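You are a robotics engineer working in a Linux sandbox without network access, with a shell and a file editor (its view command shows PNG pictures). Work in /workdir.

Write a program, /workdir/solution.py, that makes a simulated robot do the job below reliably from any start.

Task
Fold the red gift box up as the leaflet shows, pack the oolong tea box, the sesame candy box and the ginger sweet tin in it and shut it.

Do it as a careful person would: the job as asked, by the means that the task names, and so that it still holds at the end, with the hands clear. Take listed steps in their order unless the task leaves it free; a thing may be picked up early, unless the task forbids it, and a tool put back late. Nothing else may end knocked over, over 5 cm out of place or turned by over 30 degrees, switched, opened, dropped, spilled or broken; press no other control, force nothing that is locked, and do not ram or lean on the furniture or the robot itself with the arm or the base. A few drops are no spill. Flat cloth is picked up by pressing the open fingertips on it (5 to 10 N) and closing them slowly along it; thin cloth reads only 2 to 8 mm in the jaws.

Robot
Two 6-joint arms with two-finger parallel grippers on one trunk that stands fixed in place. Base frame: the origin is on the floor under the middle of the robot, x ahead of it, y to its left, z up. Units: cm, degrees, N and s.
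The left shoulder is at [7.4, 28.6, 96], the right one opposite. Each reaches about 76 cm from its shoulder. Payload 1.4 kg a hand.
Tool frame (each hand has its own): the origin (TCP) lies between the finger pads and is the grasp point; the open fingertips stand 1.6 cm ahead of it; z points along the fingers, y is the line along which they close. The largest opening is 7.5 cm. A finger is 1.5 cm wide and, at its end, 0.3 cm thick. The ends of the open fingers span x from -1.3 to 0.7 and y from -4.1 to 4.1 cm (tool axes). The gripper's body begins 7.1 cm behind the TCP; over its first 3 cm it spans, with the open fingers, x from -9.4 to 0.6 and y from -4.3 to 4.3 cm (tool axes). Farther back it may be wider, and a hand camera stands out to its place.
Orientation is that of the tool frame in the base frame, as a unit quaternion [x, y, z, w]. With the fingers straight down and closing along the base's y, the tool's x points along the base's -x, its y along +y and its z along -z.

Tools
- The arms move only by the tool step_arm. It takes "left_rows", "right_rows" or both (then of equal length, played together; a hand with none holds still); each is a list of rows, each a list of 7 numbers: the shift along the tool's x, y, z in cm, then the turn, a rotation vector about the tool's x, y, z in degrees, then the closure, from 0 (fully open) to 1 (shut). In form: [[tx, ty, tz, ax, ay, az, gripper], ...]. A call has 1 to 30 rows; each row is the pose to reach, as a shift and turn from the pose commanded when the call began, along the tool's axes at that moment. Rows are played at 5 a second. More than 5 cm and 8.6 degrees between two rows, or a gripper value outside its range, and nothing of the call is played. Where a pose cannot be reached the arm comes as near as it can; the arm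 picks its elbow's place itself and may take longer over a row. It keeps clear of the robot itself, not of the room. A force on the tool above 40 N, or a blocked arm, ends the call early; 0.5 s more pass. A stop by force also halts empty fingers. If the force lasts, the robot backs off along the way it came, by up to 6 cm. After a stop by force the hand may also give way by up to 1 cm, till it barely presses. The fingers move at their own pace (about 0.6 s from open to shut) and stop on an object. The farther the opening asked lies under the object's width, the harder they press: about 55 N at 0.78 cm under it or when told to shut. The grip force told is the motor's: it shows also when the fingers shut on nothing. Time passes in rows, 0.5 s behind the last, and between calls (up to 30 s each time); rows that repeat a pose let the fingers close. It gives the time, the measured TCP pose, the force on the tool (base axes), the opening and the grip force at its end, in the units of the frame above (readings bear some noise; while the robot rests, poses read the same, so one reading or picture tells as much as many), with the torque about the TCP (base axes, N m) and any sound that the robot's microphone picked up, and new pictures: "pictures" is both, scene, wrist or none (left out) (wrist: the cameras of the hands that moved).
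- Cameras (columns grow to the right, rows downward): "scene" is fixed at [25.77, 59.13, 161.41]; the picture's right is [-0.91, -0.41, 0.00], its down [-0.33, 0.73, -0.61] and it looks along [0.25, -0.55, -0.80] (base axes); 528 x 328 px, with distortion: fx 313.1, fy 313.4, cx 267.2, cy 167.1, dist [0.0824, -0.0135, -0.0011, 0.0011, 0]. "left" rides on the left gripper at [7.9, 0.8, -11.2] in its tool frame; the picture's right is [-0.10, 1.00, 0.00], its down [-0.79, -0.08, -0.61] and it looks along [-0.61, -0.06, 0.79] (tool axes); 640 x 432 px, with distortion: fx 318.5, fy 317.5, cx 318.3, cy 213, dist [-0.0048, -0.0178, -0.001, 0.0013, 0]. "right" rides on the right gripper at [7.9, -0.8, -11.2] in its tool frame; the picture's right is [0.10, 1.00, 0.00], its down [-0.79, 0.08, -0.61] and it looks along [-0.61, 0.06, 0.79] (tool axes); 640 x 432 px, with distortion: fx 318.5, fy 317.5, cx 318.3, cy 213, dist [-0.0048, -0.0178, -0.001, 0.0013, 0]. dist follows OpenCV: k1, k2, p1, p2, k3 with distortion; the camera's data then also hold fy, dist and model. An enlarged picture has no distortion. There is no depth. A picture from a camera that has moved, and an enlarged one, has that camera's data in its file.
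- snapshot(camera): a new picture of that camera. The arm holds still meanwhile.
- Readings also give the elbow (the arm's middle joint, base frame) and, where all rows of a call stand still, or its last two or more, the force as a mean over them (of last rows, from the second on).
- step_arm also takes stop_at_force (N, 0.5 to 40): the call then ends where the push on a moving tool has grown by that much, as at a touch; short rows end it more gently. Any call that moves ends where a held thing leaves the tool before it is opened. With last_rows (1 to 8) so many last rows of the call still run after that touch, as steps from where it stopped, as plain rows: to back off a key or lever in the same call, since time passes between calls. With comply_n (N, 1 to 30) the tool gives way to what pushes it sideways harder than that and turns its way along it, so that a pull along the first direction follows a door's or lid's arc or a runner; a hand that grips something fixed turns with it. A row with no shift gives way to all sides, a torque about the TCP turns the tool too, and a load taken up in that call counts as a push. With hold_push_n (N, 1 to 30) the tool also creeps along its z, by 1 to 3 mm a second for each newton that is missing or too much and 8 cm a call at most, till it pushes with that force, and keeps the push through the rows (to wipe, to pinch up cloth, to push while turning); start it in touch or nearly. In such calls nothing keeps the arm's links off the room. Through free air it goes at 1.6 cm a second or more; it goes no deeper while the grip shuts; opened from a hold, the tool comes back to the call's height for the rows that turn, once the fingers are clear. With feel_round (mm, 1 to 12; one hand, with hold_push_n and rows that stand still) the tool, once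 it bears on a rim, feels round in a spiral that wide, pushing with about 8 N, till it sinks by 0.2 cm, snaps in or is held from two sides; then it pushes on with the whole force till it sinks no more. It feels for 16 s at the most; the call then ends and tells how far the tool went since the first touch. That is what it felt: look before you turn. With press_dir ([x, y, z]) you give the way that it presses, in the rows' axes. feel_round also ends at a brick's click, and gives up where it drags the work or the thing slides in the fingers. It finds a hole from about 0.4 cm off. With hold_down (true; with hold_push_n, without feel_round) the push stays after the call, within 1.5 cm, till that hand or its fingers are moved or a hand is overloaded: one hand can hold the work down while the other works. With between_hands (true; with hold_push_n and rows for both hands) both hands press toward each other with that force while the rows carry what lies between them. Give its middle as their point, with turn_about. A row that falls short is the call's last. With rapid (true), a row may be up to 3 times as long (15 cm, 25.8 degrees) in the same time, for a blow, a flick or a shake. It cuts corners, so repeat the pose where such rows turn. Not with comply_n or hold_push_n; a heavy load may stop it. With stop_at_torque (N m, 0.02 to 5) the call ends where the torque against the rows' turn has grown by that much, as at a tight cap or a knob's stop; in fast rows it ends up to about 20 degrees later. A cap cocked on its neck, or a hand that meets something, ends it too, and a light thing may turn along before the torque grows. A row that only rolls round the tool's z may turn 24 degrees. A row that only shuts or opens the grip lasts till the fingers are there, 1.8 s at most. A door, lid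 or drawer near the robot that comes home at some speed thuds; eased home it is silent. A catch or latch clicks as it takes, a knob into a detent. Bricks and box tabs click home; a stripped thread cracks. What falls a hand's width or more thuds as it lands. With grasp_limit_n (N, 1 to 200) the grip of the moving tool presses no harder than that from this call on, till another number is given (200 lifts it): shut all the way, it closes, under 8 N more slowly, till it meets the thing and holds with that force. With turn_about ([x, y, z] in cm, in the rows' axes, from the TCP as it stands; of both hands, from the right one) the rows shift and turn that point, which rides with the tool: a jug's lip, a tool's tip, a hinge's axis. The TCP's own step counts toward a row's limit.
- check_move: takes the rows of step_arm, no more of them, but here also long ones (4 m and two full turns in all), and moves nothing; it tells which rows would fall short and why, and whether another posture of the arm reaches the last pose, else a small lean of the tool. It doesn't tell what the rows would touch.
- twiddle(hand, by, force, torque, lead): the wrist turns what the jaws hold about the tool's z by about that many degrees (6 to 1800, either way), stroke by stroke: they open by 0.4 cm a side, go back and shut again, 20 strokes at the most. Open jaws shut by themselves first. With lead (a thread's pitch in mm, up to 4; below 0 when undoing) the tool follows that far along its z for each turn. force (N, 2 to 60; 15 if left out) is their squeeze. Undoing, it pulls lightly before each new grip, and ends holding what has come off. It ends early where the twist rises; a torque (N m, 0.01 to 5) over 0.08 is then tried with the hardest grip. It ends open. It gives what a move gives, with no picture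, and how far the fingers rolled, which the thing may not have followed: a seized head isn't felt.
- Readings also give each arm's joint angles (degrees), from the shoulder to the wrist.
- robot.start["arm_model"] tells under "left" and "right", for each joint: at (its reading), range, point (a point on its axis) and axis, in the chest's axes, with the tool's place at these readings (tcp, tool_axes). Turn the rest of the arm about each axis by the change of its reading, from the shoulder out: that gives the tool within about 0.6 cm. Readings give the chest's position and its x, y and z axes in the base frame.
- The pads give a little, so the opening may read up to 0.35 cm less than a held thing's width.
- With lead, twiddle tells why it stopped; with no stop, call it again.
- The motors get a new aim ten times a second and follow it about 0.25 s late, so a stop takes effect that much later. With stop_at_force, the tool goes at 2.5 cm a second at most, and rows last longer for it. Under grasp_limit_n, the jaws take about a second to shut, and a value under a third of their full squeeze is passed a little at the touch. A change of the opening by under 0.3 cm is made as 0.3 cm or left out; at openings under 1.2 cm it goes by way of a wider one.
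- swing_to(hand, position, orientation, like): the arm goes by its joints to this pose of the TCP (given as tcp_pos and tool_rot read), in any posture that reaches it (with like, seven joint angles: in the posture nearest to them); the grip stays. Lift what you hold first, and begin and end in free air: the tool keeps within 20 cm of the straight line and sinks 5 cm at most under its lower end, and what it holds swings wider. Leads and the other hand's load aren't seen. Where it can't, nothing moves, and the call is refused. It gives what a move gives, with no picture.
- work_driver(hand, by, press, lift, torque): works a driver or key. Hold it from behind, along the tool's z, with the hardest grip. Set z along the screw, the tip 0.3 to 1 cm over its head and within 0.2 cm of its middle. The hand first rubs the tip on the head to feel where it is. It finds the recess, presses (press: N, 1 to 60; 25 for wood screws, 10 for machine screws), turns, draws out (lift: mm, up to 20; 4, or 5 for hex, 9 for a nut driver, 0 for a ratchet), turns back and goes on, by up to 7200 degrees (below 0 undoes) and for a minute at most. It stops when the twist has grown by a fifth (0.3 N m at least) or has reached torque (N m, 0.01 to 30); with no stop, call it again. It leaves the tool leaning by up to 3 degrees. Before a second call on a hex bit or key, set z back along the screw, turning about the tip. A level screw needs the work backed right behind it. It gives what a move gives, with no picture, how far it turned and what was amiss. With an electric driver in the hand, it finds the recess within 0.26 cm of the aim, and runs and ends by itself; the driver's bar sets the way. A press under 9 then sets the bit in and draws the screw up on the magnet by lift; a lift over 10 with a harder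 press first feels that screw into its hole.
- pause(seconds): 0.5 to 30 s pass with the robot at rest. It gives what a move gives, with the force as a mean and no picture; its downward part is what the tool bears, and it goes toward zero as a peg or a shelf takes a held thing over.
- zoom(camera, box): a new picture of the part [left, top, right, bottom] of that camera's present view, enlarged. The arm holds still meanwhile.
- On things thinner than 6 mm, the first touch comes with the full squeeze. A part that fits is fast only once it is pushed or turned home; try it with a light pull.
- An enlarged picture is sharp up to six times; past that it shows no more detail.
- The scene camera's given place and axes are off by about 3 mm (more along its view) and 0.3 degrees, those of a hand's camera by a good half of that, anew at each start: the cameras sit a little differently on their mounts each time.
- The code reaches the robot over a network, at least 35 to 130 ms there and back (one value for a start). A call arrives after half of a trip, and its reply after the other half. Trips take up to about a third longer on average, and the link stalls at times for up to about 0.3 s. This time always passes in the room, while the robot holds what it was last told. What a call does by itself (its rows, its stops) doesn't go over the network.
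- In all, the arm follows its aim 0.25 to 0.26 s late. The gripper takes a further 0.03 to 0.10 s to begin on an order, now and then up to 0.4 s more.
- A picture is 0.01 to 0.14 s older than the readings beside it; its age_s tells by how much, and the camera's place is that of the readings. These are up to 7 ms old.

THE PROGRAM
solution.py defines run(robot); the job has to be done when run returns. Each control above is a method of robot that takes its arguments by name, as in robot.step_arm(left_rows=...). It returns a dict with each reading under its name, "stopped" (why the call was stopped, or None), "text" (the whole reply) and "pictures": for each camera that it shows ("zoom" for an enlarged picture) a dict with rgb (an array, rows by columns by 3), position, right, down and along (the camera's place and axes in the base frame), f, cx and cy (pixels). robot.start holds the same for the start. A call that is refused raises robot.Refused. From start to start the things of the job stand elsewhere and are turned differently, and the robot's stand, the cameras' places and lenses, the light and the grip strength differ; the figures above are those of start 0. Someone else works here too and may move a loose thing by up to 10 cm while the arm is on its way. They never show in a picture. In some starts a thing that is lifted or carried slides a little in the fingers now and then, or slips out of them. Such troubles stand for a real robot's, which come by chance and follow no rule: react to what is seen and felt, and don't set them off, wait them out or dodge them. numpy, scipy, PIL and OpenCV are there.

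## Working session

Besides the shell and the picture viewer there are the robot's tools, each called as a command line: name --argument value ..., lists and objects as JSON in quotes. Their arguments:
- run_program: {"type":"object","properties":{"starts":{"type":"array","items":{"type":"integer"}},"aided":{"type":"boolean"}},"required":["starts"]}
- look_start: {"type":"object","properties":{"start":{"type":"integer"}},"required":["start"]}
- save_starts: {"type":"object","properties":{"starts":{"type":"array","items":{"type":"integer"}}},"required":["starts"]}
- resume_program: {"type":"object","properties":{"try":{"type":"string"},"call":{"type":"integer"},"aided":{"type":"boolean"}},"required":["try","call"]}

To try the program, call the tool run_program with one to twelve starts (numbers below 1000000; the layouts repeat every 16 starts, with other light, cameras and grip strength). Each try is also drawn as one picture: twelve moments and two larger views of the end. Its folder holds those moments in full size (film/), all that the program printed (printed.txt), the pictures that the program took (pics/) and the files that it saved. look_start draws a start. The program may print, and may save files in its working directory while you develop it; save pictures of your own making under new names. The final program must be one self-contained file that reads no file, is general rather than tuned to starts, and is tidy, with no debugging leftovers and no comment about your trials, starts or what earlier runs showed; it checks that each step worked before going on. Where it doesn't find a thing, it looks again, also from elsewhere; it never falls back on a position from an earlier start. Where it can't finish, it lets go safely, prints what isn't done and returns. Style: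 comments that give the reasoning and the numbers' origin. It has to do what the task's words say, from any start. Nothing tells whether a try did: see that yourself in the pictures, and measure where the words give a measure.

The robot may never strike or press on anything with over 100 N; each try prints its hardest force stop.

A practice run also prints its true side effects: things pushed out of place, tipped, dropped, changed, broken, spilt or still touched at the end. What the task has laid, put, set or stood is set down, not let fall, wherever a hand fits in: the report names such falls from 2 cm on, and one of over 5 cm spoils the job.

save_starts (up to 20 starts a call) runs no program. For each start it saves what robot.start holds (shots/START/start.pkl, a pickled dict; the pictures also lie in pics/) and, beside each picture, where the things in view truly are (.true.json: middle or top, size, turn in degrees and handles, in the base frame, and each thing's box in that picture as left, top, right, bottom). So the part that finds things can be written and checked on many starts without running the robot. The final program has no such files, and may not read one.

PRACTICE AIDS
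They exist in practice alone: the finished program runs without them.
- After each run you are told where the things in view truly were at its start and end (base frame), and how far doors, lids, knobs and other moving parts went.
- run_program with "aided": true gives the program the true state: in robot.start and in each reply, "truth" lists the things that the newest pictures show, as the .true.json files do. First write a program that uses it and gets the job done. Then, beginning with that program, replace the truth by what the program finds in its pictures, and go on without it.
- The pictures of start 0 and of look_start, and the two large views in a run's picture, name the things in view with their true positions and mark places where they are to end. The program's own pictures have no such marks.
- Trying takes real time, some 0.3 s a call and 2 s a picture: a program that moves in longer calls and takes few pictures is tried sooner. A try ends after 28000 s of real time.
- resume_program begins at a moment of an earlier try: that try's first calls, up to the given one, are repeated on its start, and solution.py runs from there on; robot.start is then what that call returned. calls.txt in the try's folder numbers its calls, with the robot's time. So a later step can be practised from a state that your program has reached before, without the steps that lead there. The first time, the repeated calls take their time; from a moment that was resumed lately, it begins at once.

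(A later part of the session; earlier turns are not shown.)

```bash
cd /workdir; sed -n 1,470p s5_fold.py
```

```text
# ------------------------------------------------------------------ finding what is on the table

def find_blank(b):
    """Search the whole table for the flat blank, then fit it and the hands' cameras to its edges."""
    views = [b.view(camera) for camera in ('scene', *END)]
    card = sum(weight * view.from_above(view.red - view.wood) for weight, view in zip((1, .3, .3), views))
    place, match = best_match(card, np.maximum(-card, 0), OUTLINE.values(), range(-180, 180, 3))
    if match < .4:
        return False
    b.box = Box((*place[:2], wrap(place[2] + 60) - 60))     # turns are counted from the usual -60
    refine(b.box, views[:1], {}, 2, (6, 4, 3))
    views[0] = b.zoom(b.box.corners())
    refine(b.box, views, {}, 1, (36, 24, 16, 10, 6, 4, 3, 3))
    for hand, view in zip(END, views[1:]):
        b.learn(hand, view)
    return True


def find_tray(b, views):
    """The tray is a 16 x 24 cm gap in the wood that holds the green, yellow and orange things."""
    wood = np.max([view.from_above(view.wood, 1) for view in views], 0)
    things = np.max([view.from_above(view.colour(c), 2) for view in views for c in ('green', 'yellow', 'orange')], 0)
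    red = np.max([view.from_above(view.red) for view in views], 0)
    table = (MAP[..., 0] > b.edge) & (MAP[..., 1] > -48)
    place, match = best_match(np.where(table, 3 * things - wood - red, -1), wood * table / 2, [rectangle(16, 24)], range(0, 180, 4))
    return place if match > .3 else None


def survey(b):
    """Find the table's near edge, the blank and the tray. What an arm hides in one picture shows
    in another, so the arms are moved until all is found."""
    b.park('left', 'right')
    views = [View(b.scene, white_balance(b.scene))]
    for outward in (12, -12, 0):
        views.append(b.view('scene'))
        table = np.max([view.from_above(view.wood) for view in views], 0)[:50, 20:120].mean(1)
        b.edge = MAP[np.cumsum(table - .4 * table[38:].mean()).argmin(), 0, 0] + .5
        b.tray = find_tray(b, views)
        if find_blank(b) and b.tray is not None:
            return
        for hand in END:
            b.travel(hand, Goal((32, -END[hand] * (32 + outward), 100), DOWN))
    raise Stuck('the blank or the tray is nowhere to be seen')


# ------------------------------------------------------------------------ moving the box about

def way_to(b, goal, holder_gap=lambda place: 9):
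    """Places by which the box gets to the goal; to turn it may have to draw away from the tray."""
    start = b.box.place

    def gap(place):
        return min(b.clearance(Box(place, b.box.angles)), holder_gap(place))

    def tightest(way):
        legs = zip([start] + way, way)
        return min(gap(p) for a, c in legs for p in np.linspace(a, c, int(np.abs((c - a) / (3, 3, 8)).max()) + 2))

    enough = min(2.5, gap(start), gap(goal)) - .3
    ways = [[goal]]
    for dy in (0, 3, 6, 9, 12):
        for x in (start[0], goal[0], goal[0] + 2, goal[0] - 4):
            y = max(start[1], goal[1]) + dy
            ways.append([vec(x, y, start[2]), vec(x, y, goal[2]), goal])
    gaps = []
    for way in ways:
        gaps.append(tightest(way))
        if gaps[-1] >= enough:
            break
    return ways[np.argmax(gaps)]


def drag_goal(hand, xy, height, force=None):
    """A shut hand over a point of the table, tilted outward as far as the reach needs."""
    x, y = xy - BASE[hand]
    heading = np.degrees(np.arctan2(y, x))
    R = aimed(heading, ramp(np.hypot(x, y), (36, 0), (61, 35)), heading + 180)
    return Goal(vec(*xy, TABLE + 2 * HALF_CARD + height) - R @ TIP, R, 1, force)


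def drag_tracks(b, goal):
    """For each hand the track of a spot of the blank, for as much of the way as both can reach."""
    spots = np.array([(x, y) for x in range(-22, 23, 2) for y in range(-11, 30, 2)
                      if abs(x) < 8.5 or abs(y) < 4.5 and abs(x) > 11
                      or abs(x) < 14.5 and (8 < abs(y) < 12 or 18 < y < 22)])
    start, off_middle = b.box.place, .02 * np.abs(spots).sum(1)
    for share in (1, .7, .5, .35, .2):
        way = (goal - start) * share
        places = np.linspace(start, start + way, int(max(abs(way[2]) / 5, np.hypot(*way[:2]) / 2)) + 2)
        tracks = np.array([spots @ rot_z(p[2])[:2, :2].T + p[:2] for p in places])
        far = {h: np.linalg.norm(tracks - BASE[h], axis=2).max(0) for h in END}
        on_table = tracks[..., 0].min(0) > max(28, b.edge + 2)
        apart = (tracks[:, :, None, 1] - tracks[:, None, :, 1]).min(0)
        strain = {h: np.where(on_table & (far[h] < 56), np.maximum(far[h] - 42, 0) + off_middle, np.inf) for h in END}
        cost = strain['left'][:, None] + strain['right'] + np.where(apart > 17, np.maximum(26 - apart, 0), np.inf)
        if np.isfinite(cost.min()):
            left, right = np.unravel_index(cost.argmin(), cost.shape)
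            return {'left': tracks[:, left], 'right': tracks[:, right]}
    raise Stuck('the blank lies out of reach')


def drag(b, goal):
    """Slide and turn the flat blank with a fingertip of each hand pressed on it with 6 N."""
    tracks = drag_tracks(b, goal)

    def both(spot, *levels):
        return {h: [drag_goal(h, tracks[h][spot], z, vec(0, 0, -press)) for z, press in levels] for h in END}

    def pulled(h, i):
        step = tracks[h][i] - tracks[h][i - 1]      # the table's friction takes about 0.45 of the press
        return drag_goal(h, tracks[h][i], .2, vec(*2.7 * step / max(np.linalg.norm(step), .3), -6))

    def lag(h):
        p, R = b.pose(h)
        return vec(*np.clip(tracks[h][-1] - (p + R @ TIP)[:2], -2.5, 2.5), 0)

    b.go({h: b.route(h, b.ends(h, over[0]), 1) for h, over in both(0, (4, 0)).items()})
    b.go(both(0, (.2, 0), (.2, 6)), speed=1.5)
    b.go({h: [pulled(h, i) for i in range(1, len(tracks[h]))] for h in END}, speed=4)
    for _ in range(2):      # the soft wrists trail behind
        b.go({h: [b.goal[h].shifted(lag(h))] for h in END})
    b.go(both(-1, (.2, 3), (1, 0), (8, 0)))


def lay_out(b):
    """Bring the blank before the robot with its lid to the left, so that each hand has a wall."""
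    survey(b)
    goal = b.best_place((45, 13, 0), long_wall_keys(b))
    for _ in range(16):
        if np.abs((goal - b.box.place) / (1.5, 1.5, 4.5)).max() < 1:
            break
        way = way_to(b, goal)
        aim = next((p for p in way if np.abs((p - b.box.place) / (2.5, 2.5, 9)).max() > 1), goal)
        drag(b, aim)
        if not find_blank(b):
            survey(b)
    if np.abs((goal - b.box.place) / (3, 3, 9)).max() > 1:
        raise Stuck('the blank does not follow the fingers')
    b.park('left', 'right')


class Grip:
    """One hand's pinch on the front wall, by which the box is carried and held down."""

    def __init__(self, b, hand, wide):
        self.b, self.hand, self.wide = b, hand, wide
        self.angle = min(90, b.angle('front wall'))
        b.approach(hand, lambda: Grip.pose(b.box, hand, wide, self.angle, 12, .4))
        self.box = b.box.copy()
        b.move(hand, self.at(self.angle, 9, .4), self.at(self.angle, closure=.4), speed=2)
        b.move(hand, self.at(self.angle), self.at(self.angle), grasp_limit_n=45)

    @staticmethod
    def pose(box, hand, wide, angle=90, radius=4.8, closure=1, press=0, lift=0):
        """The hand leans toward its own end of the box; `wide` leaves the room over the box free."""
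        s = END[hand]
        x, lean = (4.5, 47) if wide else (6.5, 34) if hand == 'left' else (5.5, 25)
        R = box.R @ rot_x(90 - angle) @ rot_y(s * lean) @ aimed(0, 0, 90 - 90 * s)
        place = vec(s * x, -DEPTH - radius * cos(angle), HALF_CARD + lift + radius * sin(angle))
        return Goal(box.origin + box.R @ place, R, closure, vec(0, 0, -press) if press else None)

    def at(self, *how, **more):
        return Grip.pose(self.box, self.hand, self.wide, *how, **more)

    def holds(self):
        """Card between the pads reads 0.2 cm, and the box has to be where the hand took it."""
        slip = (self.b.box.place - self.box.place) / (2, 2, 7)
        return .08 < self.b.width(self.hand) < .8 and np.abs(slip).max() < 1

    def carry(self, goal):
        b, arm = self.b, self.b.arm[self.hand]

        def holder_gap(place):
            pose = Grip.pose(Box(place), self.hand, self.wide, self.angle)
            q, miss = arm.solve(pose.p, pose.R)
            return min(arm.slack(q) / 3 - 2 * miss, trunk_gap(arm.spheres(q, 1)) + 1.5)

        slip, goals = self.box.place - b.box.place, []
        for place in way_to(b, goal, holder_gap):
            start = self.box.place
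            for self.box.place in np.linspace(start, place + slip, int(np.abs((place - start) / (2, 2, 5)).max()) + 2)[1:]:
                goals.append(self.at(self.angle, lift=.15))
        b.relax(self.hand)
        b.move(self.hand, *goals, speed=1.5, turn=4)
        b.box.place = np.array(goal, float)

    def press(self, angle, force=13):
        """Hold the box down, with the front wall at this angle."""
        self.b.move(self.hand, self.at(angle, press=force), speed=1)
        self.angle = self.b.box.angles['front wall'] = angle

    def stand(self):
        """Bring the front wall exactly upright."""
        self.b.track(self.hand, self.at(max(self.angle, 86), press=5), self.at(90, press=5), speed=1)
        self.press(90, 14)

    def release(self):
        b, hand = self.b, self.hand
        b.track(hand, self.at(max(self.angle, 86), press=5), self.at(89, press=5), speed=1)
        b.relax(hand)
        b.move(hand, self.at(89))
        b.move(hand, self.at(89, closure=.4), self.at(89, closure=.4))
        b.move(hand, self.at(87, 12, .4), speed=2)


def let_go(b):
    if b.grip:
        grip, b.grip = b.grip, None
        grip.release()
        b.park(grip.hand)


def hold(b, hand, place=None, angle=90.5, wide=False):
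    """Have the box held down by this hand, at the given place or where it is."""
    if b.grip and (b.grip.hand, b.grip.wide) != (hand, wide):
        let_go(b)
    for _ in range(4):
        b.grip = b.grip or Grip(b, hand, wide)
        if b.grip.holds():
            far = place is not None and np.abs((place - b.box.place) / (1, 1, 3)).max() > 1
            if far:
                b.grip.carry(place)
            b.grip.press(angle)
            b.see(moved=3 if far else 1)
            if b.grip.holds():
                return
        let_go(b)
        b.see(hand, guess={'front wall': (88, 8)}, moved=5)
    raise Stuck('the front wall slips out of the fingers')


# -------------------------------------------------------------------- the front and back walls

LINE = -5       # X at which the hands lift these walls: holder and lifter in line, or the blank turns


def attempt(b, hand, action, *arguments):
    """Do one try of something; if the hand is stopped by force, draw it back and tell so."""
    try:
        return action(b, *arguments)
    except Bumped:
        b.back_off(hand)
        b.see(hand, moved=3)
        return False


def lift_front(b):
    """Give the front wall a first bend, so that a fingertip can get under it.

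    Nothing slides under flat card. So the inner pad of an open finger is pressed against the cut
    edge and takes it up by friction, while the left hand holds the floor down.
    """
    holder, ahead = aimed(280, 40, 180), vec(0, 1, 0)
    b.travel('left', b.at((LINE, 6, 6), holder, 1))
    b.approach('right', lambda: b.at((LINE, -14, 6), aimed(90, 6, 180), 0))
    b.look('left')
    b.move('left', b.at((LINE, 3.5, 2), holder), b.at((LINE, 3.5, .3), holder), speed=2)
    b.move('left', b.at((LINE, 3.5, .3), holder, force=(0, -3, -22)), speed=1)

    def pad(y, z, force=None, closure=0):
        return b.at((LINE, y, z), R, closure, finger(R, ahead, closure), force)

    def pad_now():
        return b.tip('right', finger(R, ahead))

    # Each try leaves a little more set; a steeper hand then gets further under the edge.
    for tilt, push, down in ((8, 12, 6), (15, 12, 6), (28, 10, 4), (28, 9, 4)):
        R = aimed(90, tilt, 180)
        b.move('right', pad(-15, 2), pad(-14.2, .1), pad(-14.2, .1, (0, 0, -3)), speed=1)
        b.look('right')
        z0 = pad_now()[2]
        b.move('right', pad(-13.2, z0, (0, 5, -3)), pad(-13.2, z0, (0, push + 2, -down)), speed=.6)
        b.look('right')
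        y0 = pad_now()[1]
        for arc in ((0, 3, 6, 9, 12), (15, 18), (21,), (24,), (27,), (30,), (35,), (42,), (49,), (56,)):
            b.move('right', *[pad(y0 + 6.8 - 6.8 * cos(a), z0 + 6.8 * sin(a),
                                  rot_x(-a) @ (0, push * min(1, (70 - a) / 40), min(5, a / 3))) for a in arc], speed=.3)
            if pad_now()[2] > 3.8 or pad_now()[1] > y0 + 3:
                break
        if pad_now()[2] > 3.7 and pad_now()[1] < y0 + 3.5:
            break
        b.move('right', pad(-15, pad_now()[2]), pad(-16, 3), speed=1)
    R = aimed(90, 30, 180)
    b.move('right', pad(-11.5, 3.5, (0, 4, 1)), pad(-9.5, 3.8, (0, 5, 1)), speed=1)
    b.move('right', pad(-13, 2.5), pad(-18, 2.5), pad(-17, 2, closure=1), pad(-17, 1.5, closure=1), speed=1)
    b.move('left', b.at((LINE, 3.5, .4), holder), b.at((LINE, 5, 3), holder), speed=1.5)
    b.see('right', guess={'front wall': (14, 10)})


def on_wall(b, wall, angle, push=0, drag_down=0, radius=5.4):
    """A shut fingertip on the outer face of the front or the back wall."""
    if wall == 'front wall':
        s, x, R = -1, -3, aimed(72, ramp(angle, (30, 48), (70, 35)), 190)
    else:
        s, x, R = 1, LINE, rot_y(-10) @ aimed(280, ramp(angle, (60, 58), (90, 45), (125, 30)), 190)
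    force = (0, -s * (push * sin(angle) * (1 if push < 8 else .8) + drag_down * cos(angle)),
             push * cos(angle) - drag_down * sin(angle))
    return b.at(b.box.point(wall, (x, s * (DEPTH + radius), -.45), {wall: angle}), R, 1, force=force)


def overfold_wall(b, hand, wall, target):
    """Press a wall down to the target. From 134 on its flat ears bear on the side walls and have
    to be bent back, which takes 17 to 29 N."""
    ears = [f'{side} {wall.split()[0]} ear' for side in END]

    def measure():
        b.see(hand, guess={wall: (max(b.angle(wall), 143), 6), **dict.fromkeys(ears, (-22, 12))}, moved=2)
        return b.angle(wall)

    b.relax(hand)
    for push in range(18, 34, 3):
        b.move(hand, on_wall(b, wall, target - 2, push), speed=1)
        b.wait(1)
        if not 120 < measure() < target - .5:
            break
    if b.angle(wall) > 120:
        b.wait(10)
        if measure() >= target + 2:
            b.move(hand, on_wall(b, wall, target - 2, push - 4), speed=1)
        b.wait(20)
    b.move(hand, on_wall(b, wall, target - 4, 6), *[on_wall(b, wall, a) for a in np.arange(target - 8, 70, -10)], speed=1.5)
    return {wall: (88, 12), **dict.fromkeys(ears, (-20, 10))}


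def fold_front(b, target):
    wall, holder, start = 'front wall', aimed(277, 48, 180), b.angle('front wall')
    b.travel('left', b.at((-3, 5.5, 2.5), holder, 1))
    b.look('left')
    b.move('left', b.at((-3, 5.5, .3), holder), b.at((-3, 5.5, .3), holder, force=(0, -3, -18)), speed=1.5)
    before = max(8, start - 15)
    b.travel('right', on_wall(b, wall, before, radius=9), wanted=.8)
    b.look('right')
    b.move('right', on_wall(b, wall, before, radius=5.8))
    b.track('right', *[on_wall(b, wall, a, 6) for a in np.arange(start, 138, 12)], speed=1.5)
    guess = overfold_wall(b, 'right', wall, target)
    b.move('right', on_wall(b, wall, 60, radius=12))
    b.move('left', b.at((-3, 5.5, .5), holder), b.at((-3, 12, 6), holder), speed=2)
    b.see('right', guess=guess, moved=2)


def front_wall(b):
    target = 147
    for _ in range(5):
        if b.angle('front wall') < 7:
            attempt(b, 'right', lift_front)
        if b.angle('front wall') >= 7:
            attempt(b, 'right', fold_front, target)
        if b.angle('front wall') >= 80:
            return
        target += 3 * (b.angle('front wall') > 60)
    raise Stuck('the front wall does not stay up')


FLOOR_HOLDER = rot_y(-18) @ aimed(90, 27, 180)      # the right hand, reaching over the front wall
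BACKSTOP = aimed(88, 52, 180)


def hold_floor(b):
    b.approach('right', lambda: b.at((LINE, -3, 11), FLOOR_HOLDER, 1))
    b.move('right', *[b.at((LINE, y, z), FLOOR_HOLDER) for y, z in ((0, 7), (.4, 2), (.2, .3))], speed=2)
    b.move('right', b.at((LINE, .2, .3), FLOOR_HOLDER, force=(0, 2, -20)), speed=1)


def leave_floor(b):
    b.move('right', *[b.at((LINE, y, z), FLOOR_HOLDER) for y, z in ((.2, .6), (-.8, 5), (-3, 10))], speed=2)


def lift_lid(b, push):
    """Take the far edge of the tuck flap up by friction, as with the front wall."""
    R, back = aimed(270, 10, 180), vec(0, -1, 0)
    point = finger(R, back)

    def pad(y, z, force=None):
        return b.at((LINE, y, z), R, 0, point, force)

    def on_edge(a, force):
        give = min(1, a / 16)       # the two outer creases give a little under the pull
        edge = b.box.point('tuck flap', (0, 32, -HALF_CARD), {'back wall': a, 'lid': 13 * give, 'tuck flap': 4 * give})
        inward = (vec(0, DEPTH, 0) - edge) / np.linalg.norm(vec(0, DEPTH, 0) - edge)
        turned = rot_y(-.6 * min(a, 25)) @ aimed(270, ramp(a, (0, 10), (20, 18)), 180)
        return b.at(edge + inward * min(a / 100, .2) + (LINE, 0, z0), turned, 0, point,
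                    force * inward + min(1.5, a / 4) * vec(0, -sin(a), cos(a)))

    b.travel('left', pad(30, 10))
    b.look('left')
    b.move('left', pad(33.2, 2), pad(33, .1), pad(33, .1, (0, 0, -3)), speed=1.5)
    b.look('left')
    z0 = b.tip('left', point)[2]
    b.move('left', pad(32, z0, (0, -4, -3)), pad(32, z0, (0, -1 - push, -3)), speed=.6)
    b.look('left')
    b.move('left', *[on_edge(a, push) for a in (0, 1, 2, 3, 5)], speed=.4)
    b.move('left', *[on_edge(a, push) for a in (8, 12, 16, 20, 24)], speed=1)
    b.wait(2)
    b.move('left', on_edge(16, 2), on_edge(8, 1), pad(35, 3), speed=1.5)
    b.see('left', guess={'back wall': (0, 2), 'lid': (7, 5), 'tuck flap': (1, 2)})


def on_page(b, angle, radius, closure=1, pull=0, lift=0):
    """The left hand's pinch on the tuck flap, in polar terms about the back wall's crease."""
    R = rot_x(max(angle + 4, 34) - 90) @ rot_y(-ramp(angle, (5, 35), (80, 30))) @ DOWN
    return b.at(vec(-4, DEPTH + radius * cos(angle), HALF_CARD + radius * sin(angle)), R, closure, np.zeros(3),
                rot_x(angle) @ (0, pull, lift))


def turn_page(b):
    """Turn back wall, lid and tuck flap over like a page; a pull keeps the outer creases straight."""
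    R = b.box.R.T @ on_page(b, 0, 0).R
    _, y, z = b.box.point('tuck flap', (0, 30, 0)) - (0, DEPTH, HALF_CARD)
    start, radius = max(12, np.degrees(np.arctan2(z, y))), np.hypot(y, z) + .7

    def under(y, z):
        return b.at((-3.4, y, z), R, .3, finger(R, (0, -1, 0), .3))

    if start < 15:
        edge = b.box.point('tuck flap', (0, 32, 0))[1]
        b.travel('left', under(edge + 2.5, 2), wanted=1)
        b.look('left')
        b.track('left', under(edge + 1.5, .8), under(edge - 2.2, .8), speed=1.5)
    else:
        b.approach('left', lambda: on_page(b, start, radius + 6, .3))
    b.move('left', on_page(b, start - 1, radius, .3), speed=1)
    b.move('left', *[on_page(b, start, radius, closure) for closure in (.6, 1, 1)], grasp_limit_n=40)
    if b.width('left') > .08:
        radius = np.hypot(*b.tip('left', np.zeros(3))[1:] - (DEPTH, HALF_CARD))
        for a in (16, 22, 28, 34, 40, 46, 56, 68, 80, 92, 100, 105):
            if a > start:
                pull = ramp(a, (16, 3), (22, 7), (46, 7), (70, 3))
                b.track('left', on_page(b, a, radius, 1, pull, 1.5), speed=2, free=vec(0, cos(a), sin(a)))
        b.wait(20)
        b.relax('left')
        b.move('left', *[on_page(b, a, radius, 1, 1) for a in (95, 80, 68, 60)], speed=2)
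        start = 60
    b.relax('left')
    b.move('left', on_page(b, start, radius, .3), on_page(b, start - 2, 31, .3), speed=2)
    if start == 60:
        b.see('left', guess={'back wall': (50, 20), 'lid': (9, 5), 'tuck flap': (4, 4)})
    else:
        b.see('left', guess={name: (b.angle(name), 5) for name in ('back wall', 'lid')})


def fold_back(b, target):
    """The right fingertip stands on the table before the front wall, to keep the box from sliding."""
    wall, start = 'back wall', b.angle('back wall')

    def outside(angle, by):
        return on_wall(b, wall, angle).shifted(b.box.R @ by)

    b.travel('left', outside(start - 14, (-2, 6, 3)))
    b.approach('right', lambda: b.at((LINE, -10, 3), BACKSTOP, 1))
    b.look('left')
    b.track('right', b.at((LINE, -8, 1.5), BACKSTOP), b.at((LINE, -7.3, .6), BACKSTOP), speed=1.5)
    b.move('right', b.at((LINE, -7.2, 0), BACKSTOP, force=(0, 1, -14)), speed=1)
    b.move('left', on_wall(b, wall, start - 14), speed=2)
    # The tip slides toward the crease on the way, and its friction keeps the floor from tipping up.
    angles = [*np.arange(start, 80, 8), *[a for a in (86, 95, 104, 114, 124, 134) if a > start]]
    b.track('left', *[on_wall(b, wall, a, ramp(a - start, (0, 1), (45, 6)), ramp(a - start, (0, 1), (25, 2.5)),
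                              ramp(a, (50, 6.2), (100, 4.6), (134, 5))) for a in angles], speed=1.5)
    guess = overfold_wall(b, 'left', wall, target)
    b.move('left', outside(70, (0, 6, 5)))
    b.relax('right')
    b.move('right', b.at((LINE, -7.5, .6), BACKSTOP), b.at((LINE, -12, 6), BACKSTOP))
    b.see('left', guess={**guess, 'lid': (10, 4)}, moved=2)


def back_wall(b):
    """It has to stay at 87 or more, or its ears will stand up in the way of the side walls' tops."""
    hold_floor(b)
    for push in (6, 7, 8, 6, 7):
        if b.box.point('tuck flap', (0, 32, 0))[2] < 1.4:
```

```bash
cd /workdir; sed -n 471,871p s5_fold.py; cat s7_run.py
```

```text
            attempt(b, 'left', lift_lid, push)
        if b.box.point('tuck flap', (0, 32, 0))[2] >= 1.4:
            attempt(b, 'left', turn_page)
        if b.angle('back wall') >= 35:
            break
    else:
        raise Stuck('the lid cannot be lifted')
    leave_floor(b)
    target = 149
    for _ in range(4):
        attempt(b, 'left', fold_back, target)
        if b.angle('back wall') >= 86:
            break
        target += 3 * (b.angle('back wall') > 70)
    b.park('right', 'left')
    if b.angle('back wall') < 80:
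        raise Stuck('the back wall does not stay up')


def long_wall_keys(b):
    low = aimed(90, 30, 180)
    steep = aimed(90, 8, 180)
    return [('right', b.at((LINE, -18, 2), low, 0, finger(low, (0, 1, 0)))),
            ('right', b.at((LINE, -13, 1), steep, 0, finger(steep, (0, 1, 0)), (0, 12, 0))),
            ('right', on_wall(b, 'front wall', 8, radius=9)), ('right', on_wall(b, 'front wall', 148)),
            ('right', b.at((LINE, .2, .3), FLOOR_HOLDER, 1)), ('right', b.at((LINE, -10, 3), BACKSTOP, 1)),
            ('left', b.at((-3, 5.5, .3), aimed(277, 48, 180), 1)), ('left', on_page(b, 105, 24)),
            ('left', b.at((LINE, 37, 2), aimed(270, 10, 180), 0))]


# ---------------------------------------------------------------------------- ears and lid wings

def fold_flap(b, hand, flap, touch, entry, parents):
    """Push a flap round to 150 with a shut fingertip and hold it, till it stays at 90 by itself.

    touch(angle, push, back) is the fingertip on the flap, entry(angle) the way to it from outside.
    """
    def measure(angle, spread):
        b.see(hand, guess={flap: (angle, spread), **{name: (b.angle(name), 4) for name in parents}})
        return b.angle(flap)

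    def stroke(b, target):
        start, aim = b.angle(flap), 148
        b.approach(hand, lambda: entry(start)[0])
        b.move(hand, *entry(start)[1:], speed=2)
        b.track(hand, *[touch(a, 1, 0) for a in np.arange(aim, start - 8, -11)[::-1]], speed=1.5)
        reached = measure(140, 30)
        for _ in range(3):
            if not 100 < reached < target:
                break
            aim += min(15, target + 2 - reached)
            b.track(hand, touch(aim, 1, 0), speed=1)
            reached = measure(reached + 5, 8)
        b.relax(hand)
        if reached > 100:
            b.wait(25)
            b.move(hand, *[touch(a, 0, 0) for a in (*np.arange(aim - 12, 60, -12), 60)], speed=1.5)
            aim = 60
        b.move(hand, touch(aim, 0, 7))
        measure(88 if reached > 100 else reached, 15)
        return reached > 100

    target = 149
    for _ in range(5):
        if b.angle(flap) >= 86.5:
            return
        target += 3 * attempt(b, hand, stroke, target)
    if b.angle(flap) < 85:
        raise Stuck(f'the {flap} does not stay folded')


def on_ear(b, hand, which, angle, push=0, back=0, radius=None):
    """The back ear is pushed with the hand low and its finger plates turned down, under the wing."""
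    s, name = END[hand], f'{hand} {which} ear'
    if which == 'front':
        R = aimed(90 + s * ramp(angle, (20, 55), (100, 80 if s > 0 else 64)), 34, 270 + 70 * s)
        radius, y = radius or ramp(angle, (20, 5), (70, 4.5)), -DEPTH - 4.2
    else:
        R = aimed(90 + s * ramp(angle, (30, 73), (80, 48), (143, 20)), ramp(angle, (-20, 54), (15, 62), (143, 60)),
                  270 - s * ramp(angle, (0, 5), (45, 30)))
        # Drawing the tip toward the crease on the way keeps the wall from tipping inward.
        radius = radius or ramp(angle, (0, 4.6), (35, 4.9), (90, 3.6), (125, 4.4))
        y = DEPTH + ramp(angle, (70, 3), (120, 4))
    place = b.box.point(name, (s * (10 + radius), y, -.6), {name: angle}) - back * R[:, 2]
    return b.at(place, R, 1, force=2 * push * b.box.normal(name, {name: angle}))


def fold_ears(b, hand):
    """The back ear goes first: the folded front ear would be in the hand's way."""
    def back(angle, *how, **more):
        return on_ear(b, hand, 'back', angle, *how, **more)

    def front(angle, *how, **more):
        return on_ear(b, hand, 'front', angle, *how, **more)

    fold_flap(b, hand, hand + ' back ear', back,
              lambda a: [back(a - 18, radius=8.5), back(a - 24, radius=7), back(a - 28)], ['back wall'])
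    fold_flap(b, hand, hand + ' front ear', front,
              lambda a: [front(a - 15, back=6), front(a - 19, back=3), front(a - 20)], [])


def on_wing(b, hand, angle, push=0, back=0, radius=None, lid=None):
    """The lid gives as the wing is pushed: first forward, then back."""
    s, name = END[hand], hand + ' lid wing'
    R = aimed(90 + s * ramp(angle, (0, 88 if s > 0 else 76), (50, 72), (100, 40)), 65, 270 - s * ramp(angle, (60, 0), (90, 30)))
    lid = b.angle('lid') if lid is None else lid
    angles = {name: angle, 'lid': lid + ramp(angle, (0, 0), (20, 5), (80, 0), (150, -8))}
    radius = radius or ramp(angle, (0, 4.7), (50, 3.9), (100, 4), (140, 4.3))
    place = b.box.point(name, (s * (9.18 + radius), 18.1, -.6), angles) - back * R[:, 2]
    return b.at(place, R, 1, force=3 * push * b.box.normal(name, angles))


def fold_wing(b, hand):
    def wing(angle, *how, **more):
        return on_wing(b, hand, angle, *how, lid=lid, **more)

    keys = [(hand, on_wing(b, hand, a, radius=r)) for a, r in ((-10, 8.5), (60, 4), (150, 4))]
    keys += [(h, Grip.pose(b.box, h, True)) for h in END]
    hold(b, OTHER[hand], b.best_place((42.5, 12, -91), keys), wide=True)
    lid = b.angle('lid')
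    fold_flap(b, hand, hand + ' lid wing', wing,
              lambda a: [wing(a - 10, radius=8.5), wing(a - 14, radius=7), wing(a - 20)], ['lid'])
    b.park(hand)


# ----------------------------------------------------------------------------------- side walls

HAND_OVER = 155     # the inner wall's angle to the table at which the other finger takes over


def lift_side(b, hand, push):
    """Take the inner wall's edge up by friction and bend it to 80, of which about 40 stay."""
    s = END[hand]
    R = aimed(90 + 90 * s, 10, 270)
    point = finger(R, (-s, 0, 0))

    def pad(x, z, inward=0, up=0):
        return b.at((s * x, -2, z), R, 0, point, (-s * inward, 0, up))

    def on_edge(a, force):
        inward = vec(-s * cos(a), 0, -sin(a))
        turned = rot_x(min(a / 2, 24)) @ aimed(90 + 90 * s, ramp(a, (0, 10), (50, 15)), 270)
        return b.at(vec(s * 17.45, -2, z0) - ramp(a, (45, 7), (80, 6.5)) * inward, turned, 0, point,
                    force * inward + min(3, a / 5) * vec(-s * sin(a), 0, cos(a)))

    b.approach(hand, lambda: pad(26, 7))
    b.move(hand, pad(25.8, 2), pad(25.6, .1), pad(25.6, .1, 0, -3), speed=1.5)
    b.look(hand)
    z0 = b.tip(hand, point)[2]
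    b.move(hand, pad(24.55, z0, 4, -3), pad(24.55, z0, push, -3), speed=.6)
    b.look(hand)
    b.move(hand, *[on_edge(a, push) for a in (0, 2, 4, 7, 10, 15)], speed=.4)
    for a in (20, 25, 30, 35, 40, 45, 52, 59, 66, 73, 80):
        b.track(hand, on_edge(a, ramp(a, (45, push - 1), (80, 2))), speed=.6, free=a < 70 or None)
    b.wait(8)
    b.relax(hand)
    b.move(hand, on_edge(65, 0), on_edge(50, 0), pad(25, 6), pad(26, 9), speed=1.5)
    b.see(hand, guess=dict(zip(side_hinges(hand), ((0, 2), (5, 4), (32, 20)))))


def stand_back_wall(b, hand):
    """Folding the ears has pushed the back wall outward; push it upright again by the lid's wing."""
    s, start = END[hand], b.angle('back wall')
    R = aimed(90 + s * 50, 45, 270 + s * 30)

    def behind(angle, away=0, push=0):
        place = b.box.point(hand + ' lid wing', (s * 13, 20.5, -.8), {'back wall': angle})
        return b.at(place + (s * away, 0, away / 2), R, 1, force=(0, -push, 0))

    b.approach(hand, lambda: behind(start - 8, 5))
    b.move(hand, behind(start - 8), speed=2)
    b.track(hand, *[behind(a, push=1.5) for a in (start, (start + 88) / 2, 88, 91)], speed=1)
    b.relax(hand)
    b.move(hand, behind(86), behind(78), behind(78, 5), speed=1.5)
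    b.see(hand, guess={'back wall': (88, 4), 'lid': (b.angle('lid'), 3)})


def on_side(b, hand, outer, top, inner, radius=4.3, width=4, back=0, pad=-1, square=False):
    """A fingertip on the outer face of the inner wall: that of the outer finger, whose pad faces
    into the box, or with pad = 1 that of the inner one. Only the pads grip, so the fingers stand
    a little off square to the wall, toward the side on which the pad's edge bears."""
    s, hinges, turned, closure = END[hand], side_hinges(hand), outer + top + inner, closure_for(width)
    tilt = (180 - turned if square else
            ramp(turned, (40, 48), (100, 38), (130, 25), (HAND_OVER, 10)) if pad < 0 else
            ramp(turned, (HAND_OVER, 37), (190, 6), (235, -4)))
    R = rot_x(ramp(turned, (40, 15), (140, 33), (240, 38))) @ aimed(90 + 90 * s, tilt, 270)
    flat = (s * (17.8 + radius), ramp(turned, (150, -2), (240, -.5)), -.2 - back)
    place = np.maximum(b.box.point(hinges[2], flat, zip(hinges, (outer, top, inner))), (-99, -99, .7))
    return b.at(place, R, closure, finger(R, (pad * s, 0, 0), closure))


def roll_side(b, hand):
    """Raise the outer wall and roll the inner wall over the ears into the box.

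    The inner wall is folded first, so that its far corner passes under the lid's wing. Bent 30
    beyond where it stays, it presses on the pad hard enough for that to draw the outer wall up.
    """
    hinges = side_hinges(hand)
    start = np.array([b.angle(name) for name in hinges])
    inner = np.clip(start[2] + 30, 82, 102)

    def side(*how, **more):
        return on_side(b, hand, *how, **more)

    def rise(low, high, **more):
        return [side(outer, 15, inner, **more) for outer in np.arange(high, low + 3, -11)[::-1]]

    far, off = ramp(start.sum(), (90, 8.5), (130, 4.3)), ramp(start.sum(), (90, 1.5), (130, 3))
    b.approach(hand, lambda: side(*start, far, back=off))
    b.track(hand, side(*start, (far + 4.3) / 2, back=1.3), side(*start, back=.8), side(*start), speed=1.5)
    folded = vec(start[0] + 10, 14, inner - 5)
    over = (max(folded[0], HAND_OVER - 15 - inner), 15, inner)
    b.track(hand, *[side(*angles) for angles in np.linspace(start, folded, 6)[1:]], *rise(folded[0], over[0]), speed=1.5)
    # Shut and opened again, the jaws change fingers: the outer one comes to lie outside the box.
    b.move(hand, *[side(*over, width=width, square=True) for width in (4, 3, 2, 1, 0)], speed=1)
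    b.move(hand, *[side(*over, width=width, pad=1, square=True) for width in (1.5, 3, 4.5, 6, JAWS)], speed=1)
    b.track(hand, side(*over, width=JAWS, pad=1), *rise(over[0], 87, width=JAWS, pad=1), speed=1.5)
    b.see(hand, guess=dict(zip(hinges, ((82, 25), (13, 5), (inner, 15)))))
    if b.angle(hinges[0]) < 60:
        return False
    if b.grip.angle < 90:
        b.grip.stand()
    way = np.linspace((89, 15, inner), (90, 11, 136), 5)[1:]
    b.track(hand, *[side(*angles, 4.1, JAWS, pad=1) for angles in way], speed=.7, turn=4)
    return True


def on_hem(b, hand, x, y, z, lean, width, press=0):
    """Jaws astride the side wall, leaning so far that the root of the fingers bears on its top."""
    goal = b.at((END[hand] * x, y, z), rot_x(lean) @ aimed(0, 0, 270), closure_for(width), force=(0, 0, -press))
    goal.on = vec(.6, 0, -6)
    return goal


def click_side(b, hand):
    """Squeeze the doubled wall together and press it down till its tabs click into the floor."""
    heard = ''
    for width, outside, y, z, lean in ((5.5, 12.5, .5, 3.7, 42), (3.6, 10.6, 1.8, 3.7, 47), (2.2, 10.6, 2.6, 3.5, 50)):
        b.track(hand, *[on_hem(b, hand, outside - width / 2, y, z, lean, width)] * 2, speed=.7, grasp_limit_n=40)
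    b.relax(hand)
    for _ in range(4):      # a harder squeeze would clamp the inner wall to the ears
        heard += b.move(hand, *[on_hem(b, hand, 9.9, 2.6, 3.3, 50, 0)] * 8, grasp_limit_n=9)
        if b.width(hand) < 1.1:
            break
    for press, width in ((15, 0), (22, 0), (27, 0), (27, 1.25), (31, 1.25), (35, 1.25)):
        seated = 'click' in heard       # one more push after the click takes the top down flat
        try:
            heard += b.move(hand, *[on_hem(b, hand, 9.9, 2.6, 2, 50, 1.25 if seated else width, press)] * 8, speed=1)
        except Bumped as stop:
            heard += str(stop)
            break
        if seated:
            break
    b.move(hand, on_hem(b, hand, 10, 2.6, 2.5, 50, b.width(hand)), speed=.7)
    b.move(hand, *[on_hem(b, hand, 10, 2.6, 3, 50, 3.5)] * 3, grasp_limit_n=40)
    b.move(hand, on_hem(b, hand, 10, -4, 12, 40, 3.5))
    return 'click' in heard


def side_keys(b, hand):
    s = END[hand]
    R = aimed(90 + 90 * s, 10, 270)
    goals = [on_ear(b, hand, 'back', -40, radius=8.5), on_ear(b, hand, 'back', 150), on_ear(b, hand, 'front', 150),
             b.at((s * 26, -2, 1), R, 0, finger(R, (-s, 0, 0))), on_side(b, hand, 0, 5, 35, 8.5, back=1.5),
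             on_side(b, hand, 90, 15, 88, width=JAWS, pad=1), on_hem(b, hand, 9.9, 2.6, 2, 50, 1)]
    return [(hand, goal) for goal in goals] + [(h, Grip.pose(b.box, h, False)) for h in END if h != hand]


RIGHT_PLACE = (44, 22, -88)     # the box's right end and flat side wall lie before the right arm
LEFT_PLACE = (44.5, 12.5, -90)


def end_ears(b, hand):
    """While the first ears are folded the front wall leans outward, to give the hand room."""
    usual, angle = (RIGHT_PLACE, 81) if hand == 'right' else (LEFT_PLACE, 90.5)
    place = b.best_place(usual, side_keys(b, hand))
    if b.grip:
        hold(b, b.grip.hand, place)
    hold(b, OTHER[hand], place, angle)
    fold_ears(b, hand)


def end_wall(b, hand):
    hinges = side_hinges(hand)
    if hand == 'right':
        b.grip.press(85)
    for push in (9, 10, 11, 9):
        if b.angle(*hinges) < 24:
            attempt(b, hand, lift_side, hand, push)
        if b.angle(*hinges) < 24:
            continue
        if hand == 'right' and b.angle('back wall') < 87.5:
            attempt(b, hand, stand_back_wall, hand)
        if attempt(b, hand, roll_side, hand) and attempt(b, hand, click_side, hand):
            b.box.angles.update(dict.fromkeys(hinges + [hand + ' front ear', hand + ' back ear', 'back wall'], 90.))
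            b.park(hand)
            return
        b.back_off(hand)
        b.see(hand, guess=dict(zip(hinges, ((35, 25), (22, 10), (65, 15)))))
    raise Stuck(f'the tabs of the {hand} wall do not click in')


# -------------------------------------------------------------------------------------- the lid

def on_tuck(b, lid, tuck, radius=4.1, closure=1):
    """The left hand's pinch on the tuck flap; `lid` is the lid's angle to the table."""
    flat = (-4 - .7 * (radius - 4.1), TUCK_CREASE + radius, 0)
    place = b.box.point('tuck flap', flat, {'lid': lid - b.angle('back wall'), 'tuck flap': tuck})
    return b.at(place, rot_x(lid + tuck - 90) @ rot_y(-35) @ DOWN, closure, np.zeros(3))


def twist_tuck(b):
    lid, tuck = b.angle('back wall', 'lid'), b.angle('tuck flap')
    b.approach('left', lambda: on_tuck(b, lid, tuck, 11, .4))
    b.track('left', on_tuck(b, lid, tuck, 8.5, .4), on_tuck(b, lid, tuck, 4.1, .4), speed=2)
    b.move('left', *[on_tuck(b, lid, tuck)] * 2, grasp_limit_n=45)
    if b.width('left') > .08:
        way = ((94, 15), (89, 27), (84, 40), (78, 53), (72, 66), (66, 79), (61, 90), (56, 101))
        b.track('left', *[on_tuck(b, *angles) for angles in way if angles[1] > tuck + 5], speed=1.5)
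        b.wait(25)
        b.relax('left')
        lid, tuck = 77, 58
        b.move('left', on_tuck(b, 64, 82), on_tuck(b, 72, 66), on_tuck(b, lid, tuck), speed=1.5)
    b.move('left', *[on_tuck(b, lid, tuck, closure=.55)] * 2)
    b.move('left', on_tuck(b, lid, tuck, 10, .55), speed=2)
    b.see('left', guess={'lid': (lid - b.angle('back wall'), 8), 'tuck flap': (tuck, 15)})


def fold_tuck(b):
    """Fold the tuck flap while bending the lid back, which opens the box for packing. The flap is
    left springy (about 58): its push on the front wall is what will keep the lid shut."""
    hold(b, 'right', wide=True)
    for _ in range(4):
        attempt(b, 'left', twist_tuck)
        if b.angle('tuck flap') > 45 and b.angle('lid') < -4:
            b.park('left')
            return
    raise Stuck('the tuck flap does not stay folded')


def astride(b, lid, tuck, force=(0, 0), width=JAWS, back=0):
    """The left hand astride the tuck's crease, its front finger 3.7 cm down the flap's outer face."""
    R = rot_x(ramp(lid + tuck, (137, 17), (180, 6), (195, 0), (215, -9), (276, 48))) @ rot_y(-27) @ DOWN
    angles, closure = {'lid': lid - b.angle('back wall'), 'tuck flap': tuck}, closure_for(width)
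    place = b.box.point('tuck flap', (0, TUCK_CREASE + 3.7, -.2 - back), angles)
    return b.at(place, R, closure, finger(R, (0, 1, 0), closure), (0, *force))


def on_lid(b, lid, press, tilt, width=JAWS, back=0):
    """The left hand's rear finger on the lid, near the tuck's crease."""
    R, closure = rot_x(tilt) @ rot_y(-27) @ DOWN, closure_for(width)
    place = b.box.point('lid', (0, 23, -.2 - back), {'lid': lid - b.angle('back wall')})
    return b.at(place, R, closure, finger(R, (0, -1, 0), closure), (0, 0, -press))


def close_lid(b):
    """The flap only passes behind the front wall when it is folded beyond 105. So lid and flap are
    held as a V between the fingers, which also leaves no net push that would slide the box."""
    def pushing(lid, tuck, push, width=JAWS):
        return astride(b, lid, tuck, (-push * sin(lid + tuck), push * cos(lid + tuck)), width)

    lid, tuck = b.angle('back wall', 'lid'), b.angle('tuck flap')
    gain = ramp(lid, (80, 1), (130, 0))     # a lid that leans forward already has no room to follow
    b.approach('left', lambda: astride(b, lid, tuck, back=3))
    b.move('left', astride(b, lid, tuck, back=1), speed=2)
    way = zip((0, 1, 2, 5, 8, 10), (*np.linspace(tuck, 94, 4), 101, 106), (1, 3, 4, 5, 6, 6))
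    b.track('left', *[pushing(lid + gain * more, t, push) for more, t, push in way], speed=1)
    b.move('left', *[pushing(lid + gain * 10, 106, 6, width) for width in (6.8, 6.1, 5.4, 4.7)], speed=1)
    way = ((13, 108, 4.4), (17, 112, 4.1), (21, 115, 4.1))
    b.track('left', *[astride(b, lid + gain * more, t, (1, -6), width) for more, t, width in way], speed=1)
    way = [*np.arange(142, lid + gain * 21 + 2, -6)[::-1], 147]
    b.track('left', *[astride(b, a, 115, (0, ramp(a, (100, -6), (150, -4))), 4.1) for a in way], speed=1)
    b.see('left', guess={'lid': (50, 15), 'tuck flap': (122, 20)}, moved=2)
    if b.angle('tuck flap') > 104:
        b.track('left', *[astride(b, a, 115, (0, -4), 4.1) for a in (152, 156, 159)], speed=1)
        # Turning the hand upright about the rear fingertip lets the flap spring against the wall.
        b.move('left', *[on_lid(b, 160, 5, *how) for how in ((42, 4.4), (35, 4.9), (29, 5.8), (22, JAWS))], speed=1)
        way = ((164, 6), (169, 7), (174, 8), (179, 9), (181, 14))
        b.track('left', *[on_lid(b, a, press, ramp(a, (160, 22), (180, 10))) for a, press in way], speed=1, free=True)
        b.wait(30)      # the lid's crease sets while it is held down
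        b.relax('left')
        b.move('left', *[on_lid(b, 178, 0, 10, back=back) for back in (0, 2, 8)], speed=1)
    else:
        p, R = b.pose('left')
        b.move('left', *[Goal(p, R, 0)] * 3)
        b.back_off('left', 10)
    b.see('left', guess={'lid': (88, 30), 'tuck flap': (90, 20)}, moved=2)


def shut(b):
    keys = [('left', astride(b, *angles, back=back)) for *angles, back in ((79, 58, 3), (100, 115, 0), (159, 115, 0))]
    place = b.best_place((41, 11, -92), keys + [(h, Grip.pose(b.box, h, True)) for h in ('left',)])
    hold(b, 'left', place, wide=True)
    let_go(b)
    for _ in range(4):
        attempt(b, 'left', close_lid)
        if b.angle('lid') > 83:
            b.park('left')
            return
    raise Stuck('the lid does not stay shut')


# -------------------------------------------------------------------------------------- the job

def job():
    """The leaflet's order: long walls, then ears and side wall at each end, then the lid."""
    return [('lay the blank out', lay_out),
            ('raise the front wall', front_wall),
            ('raise the back wall', back_wall),
            *[(f'{what} on the {hand}', step, hand) for hand in ('right', 'left')
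              for what, step in (('fold the ears in', end_ears), ('lock the side wall', end_wall))],
            ("fold the lid's tuck flap", fold_tuck),
            ('set the box ready for packing', make_ready),
            *[(f'pack the {item.name}', pack, item) for item in items()],
            *[(f"fold the lid's {hand} wing", fold_wing, hand) for hand in END],
            ('shut the lid', shut)]


def hands_off(b):
    """Open whatever pinches the card and take both hands away."""
    b.grip = None
    for hand in END:
        if b.pose(hand)[0][2] < TABLE + 20:
            if .08 < b.width(hand) < .8:
                b.move(hand, *[Goal(*b.pose(hand), .4)] * 3)
            b.back_off(hand)
    b.park(*END)


def carry_out(b, step, *arguments):
    """Each step goes by what it sees of the box, so after a stop it can simply be begun again."""
    for _ in range(2):
        try:
            return step(b, *arguments)
        except (Bumped, b.robot.Refused):
            hands_off(b)
            if b.box:
                b.see(*END, moved=3)
    step(b, *arguments)


def run(robot):
    b, steps = Bot(robot), job()
    try:
        while steps:
            carry_out(b, *steps[0][1:])
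            steps.pop(0)
        print('The box is folded, packed and shut.')
    except (Stuck, Bumped, robot.Refused) as trouble:
        reason = trouble if isinstance(trouble, Stuck) else 'an arm is stopped again and again'
        print(f'Giving up: {reason}. Not done: ' + '; '.join(step[0] for step in steps) + '.')
        try:
            hands_off(b)
        except (Bumped, robot.Refused):
            print('The hands could not be drawn back all the way.')
```

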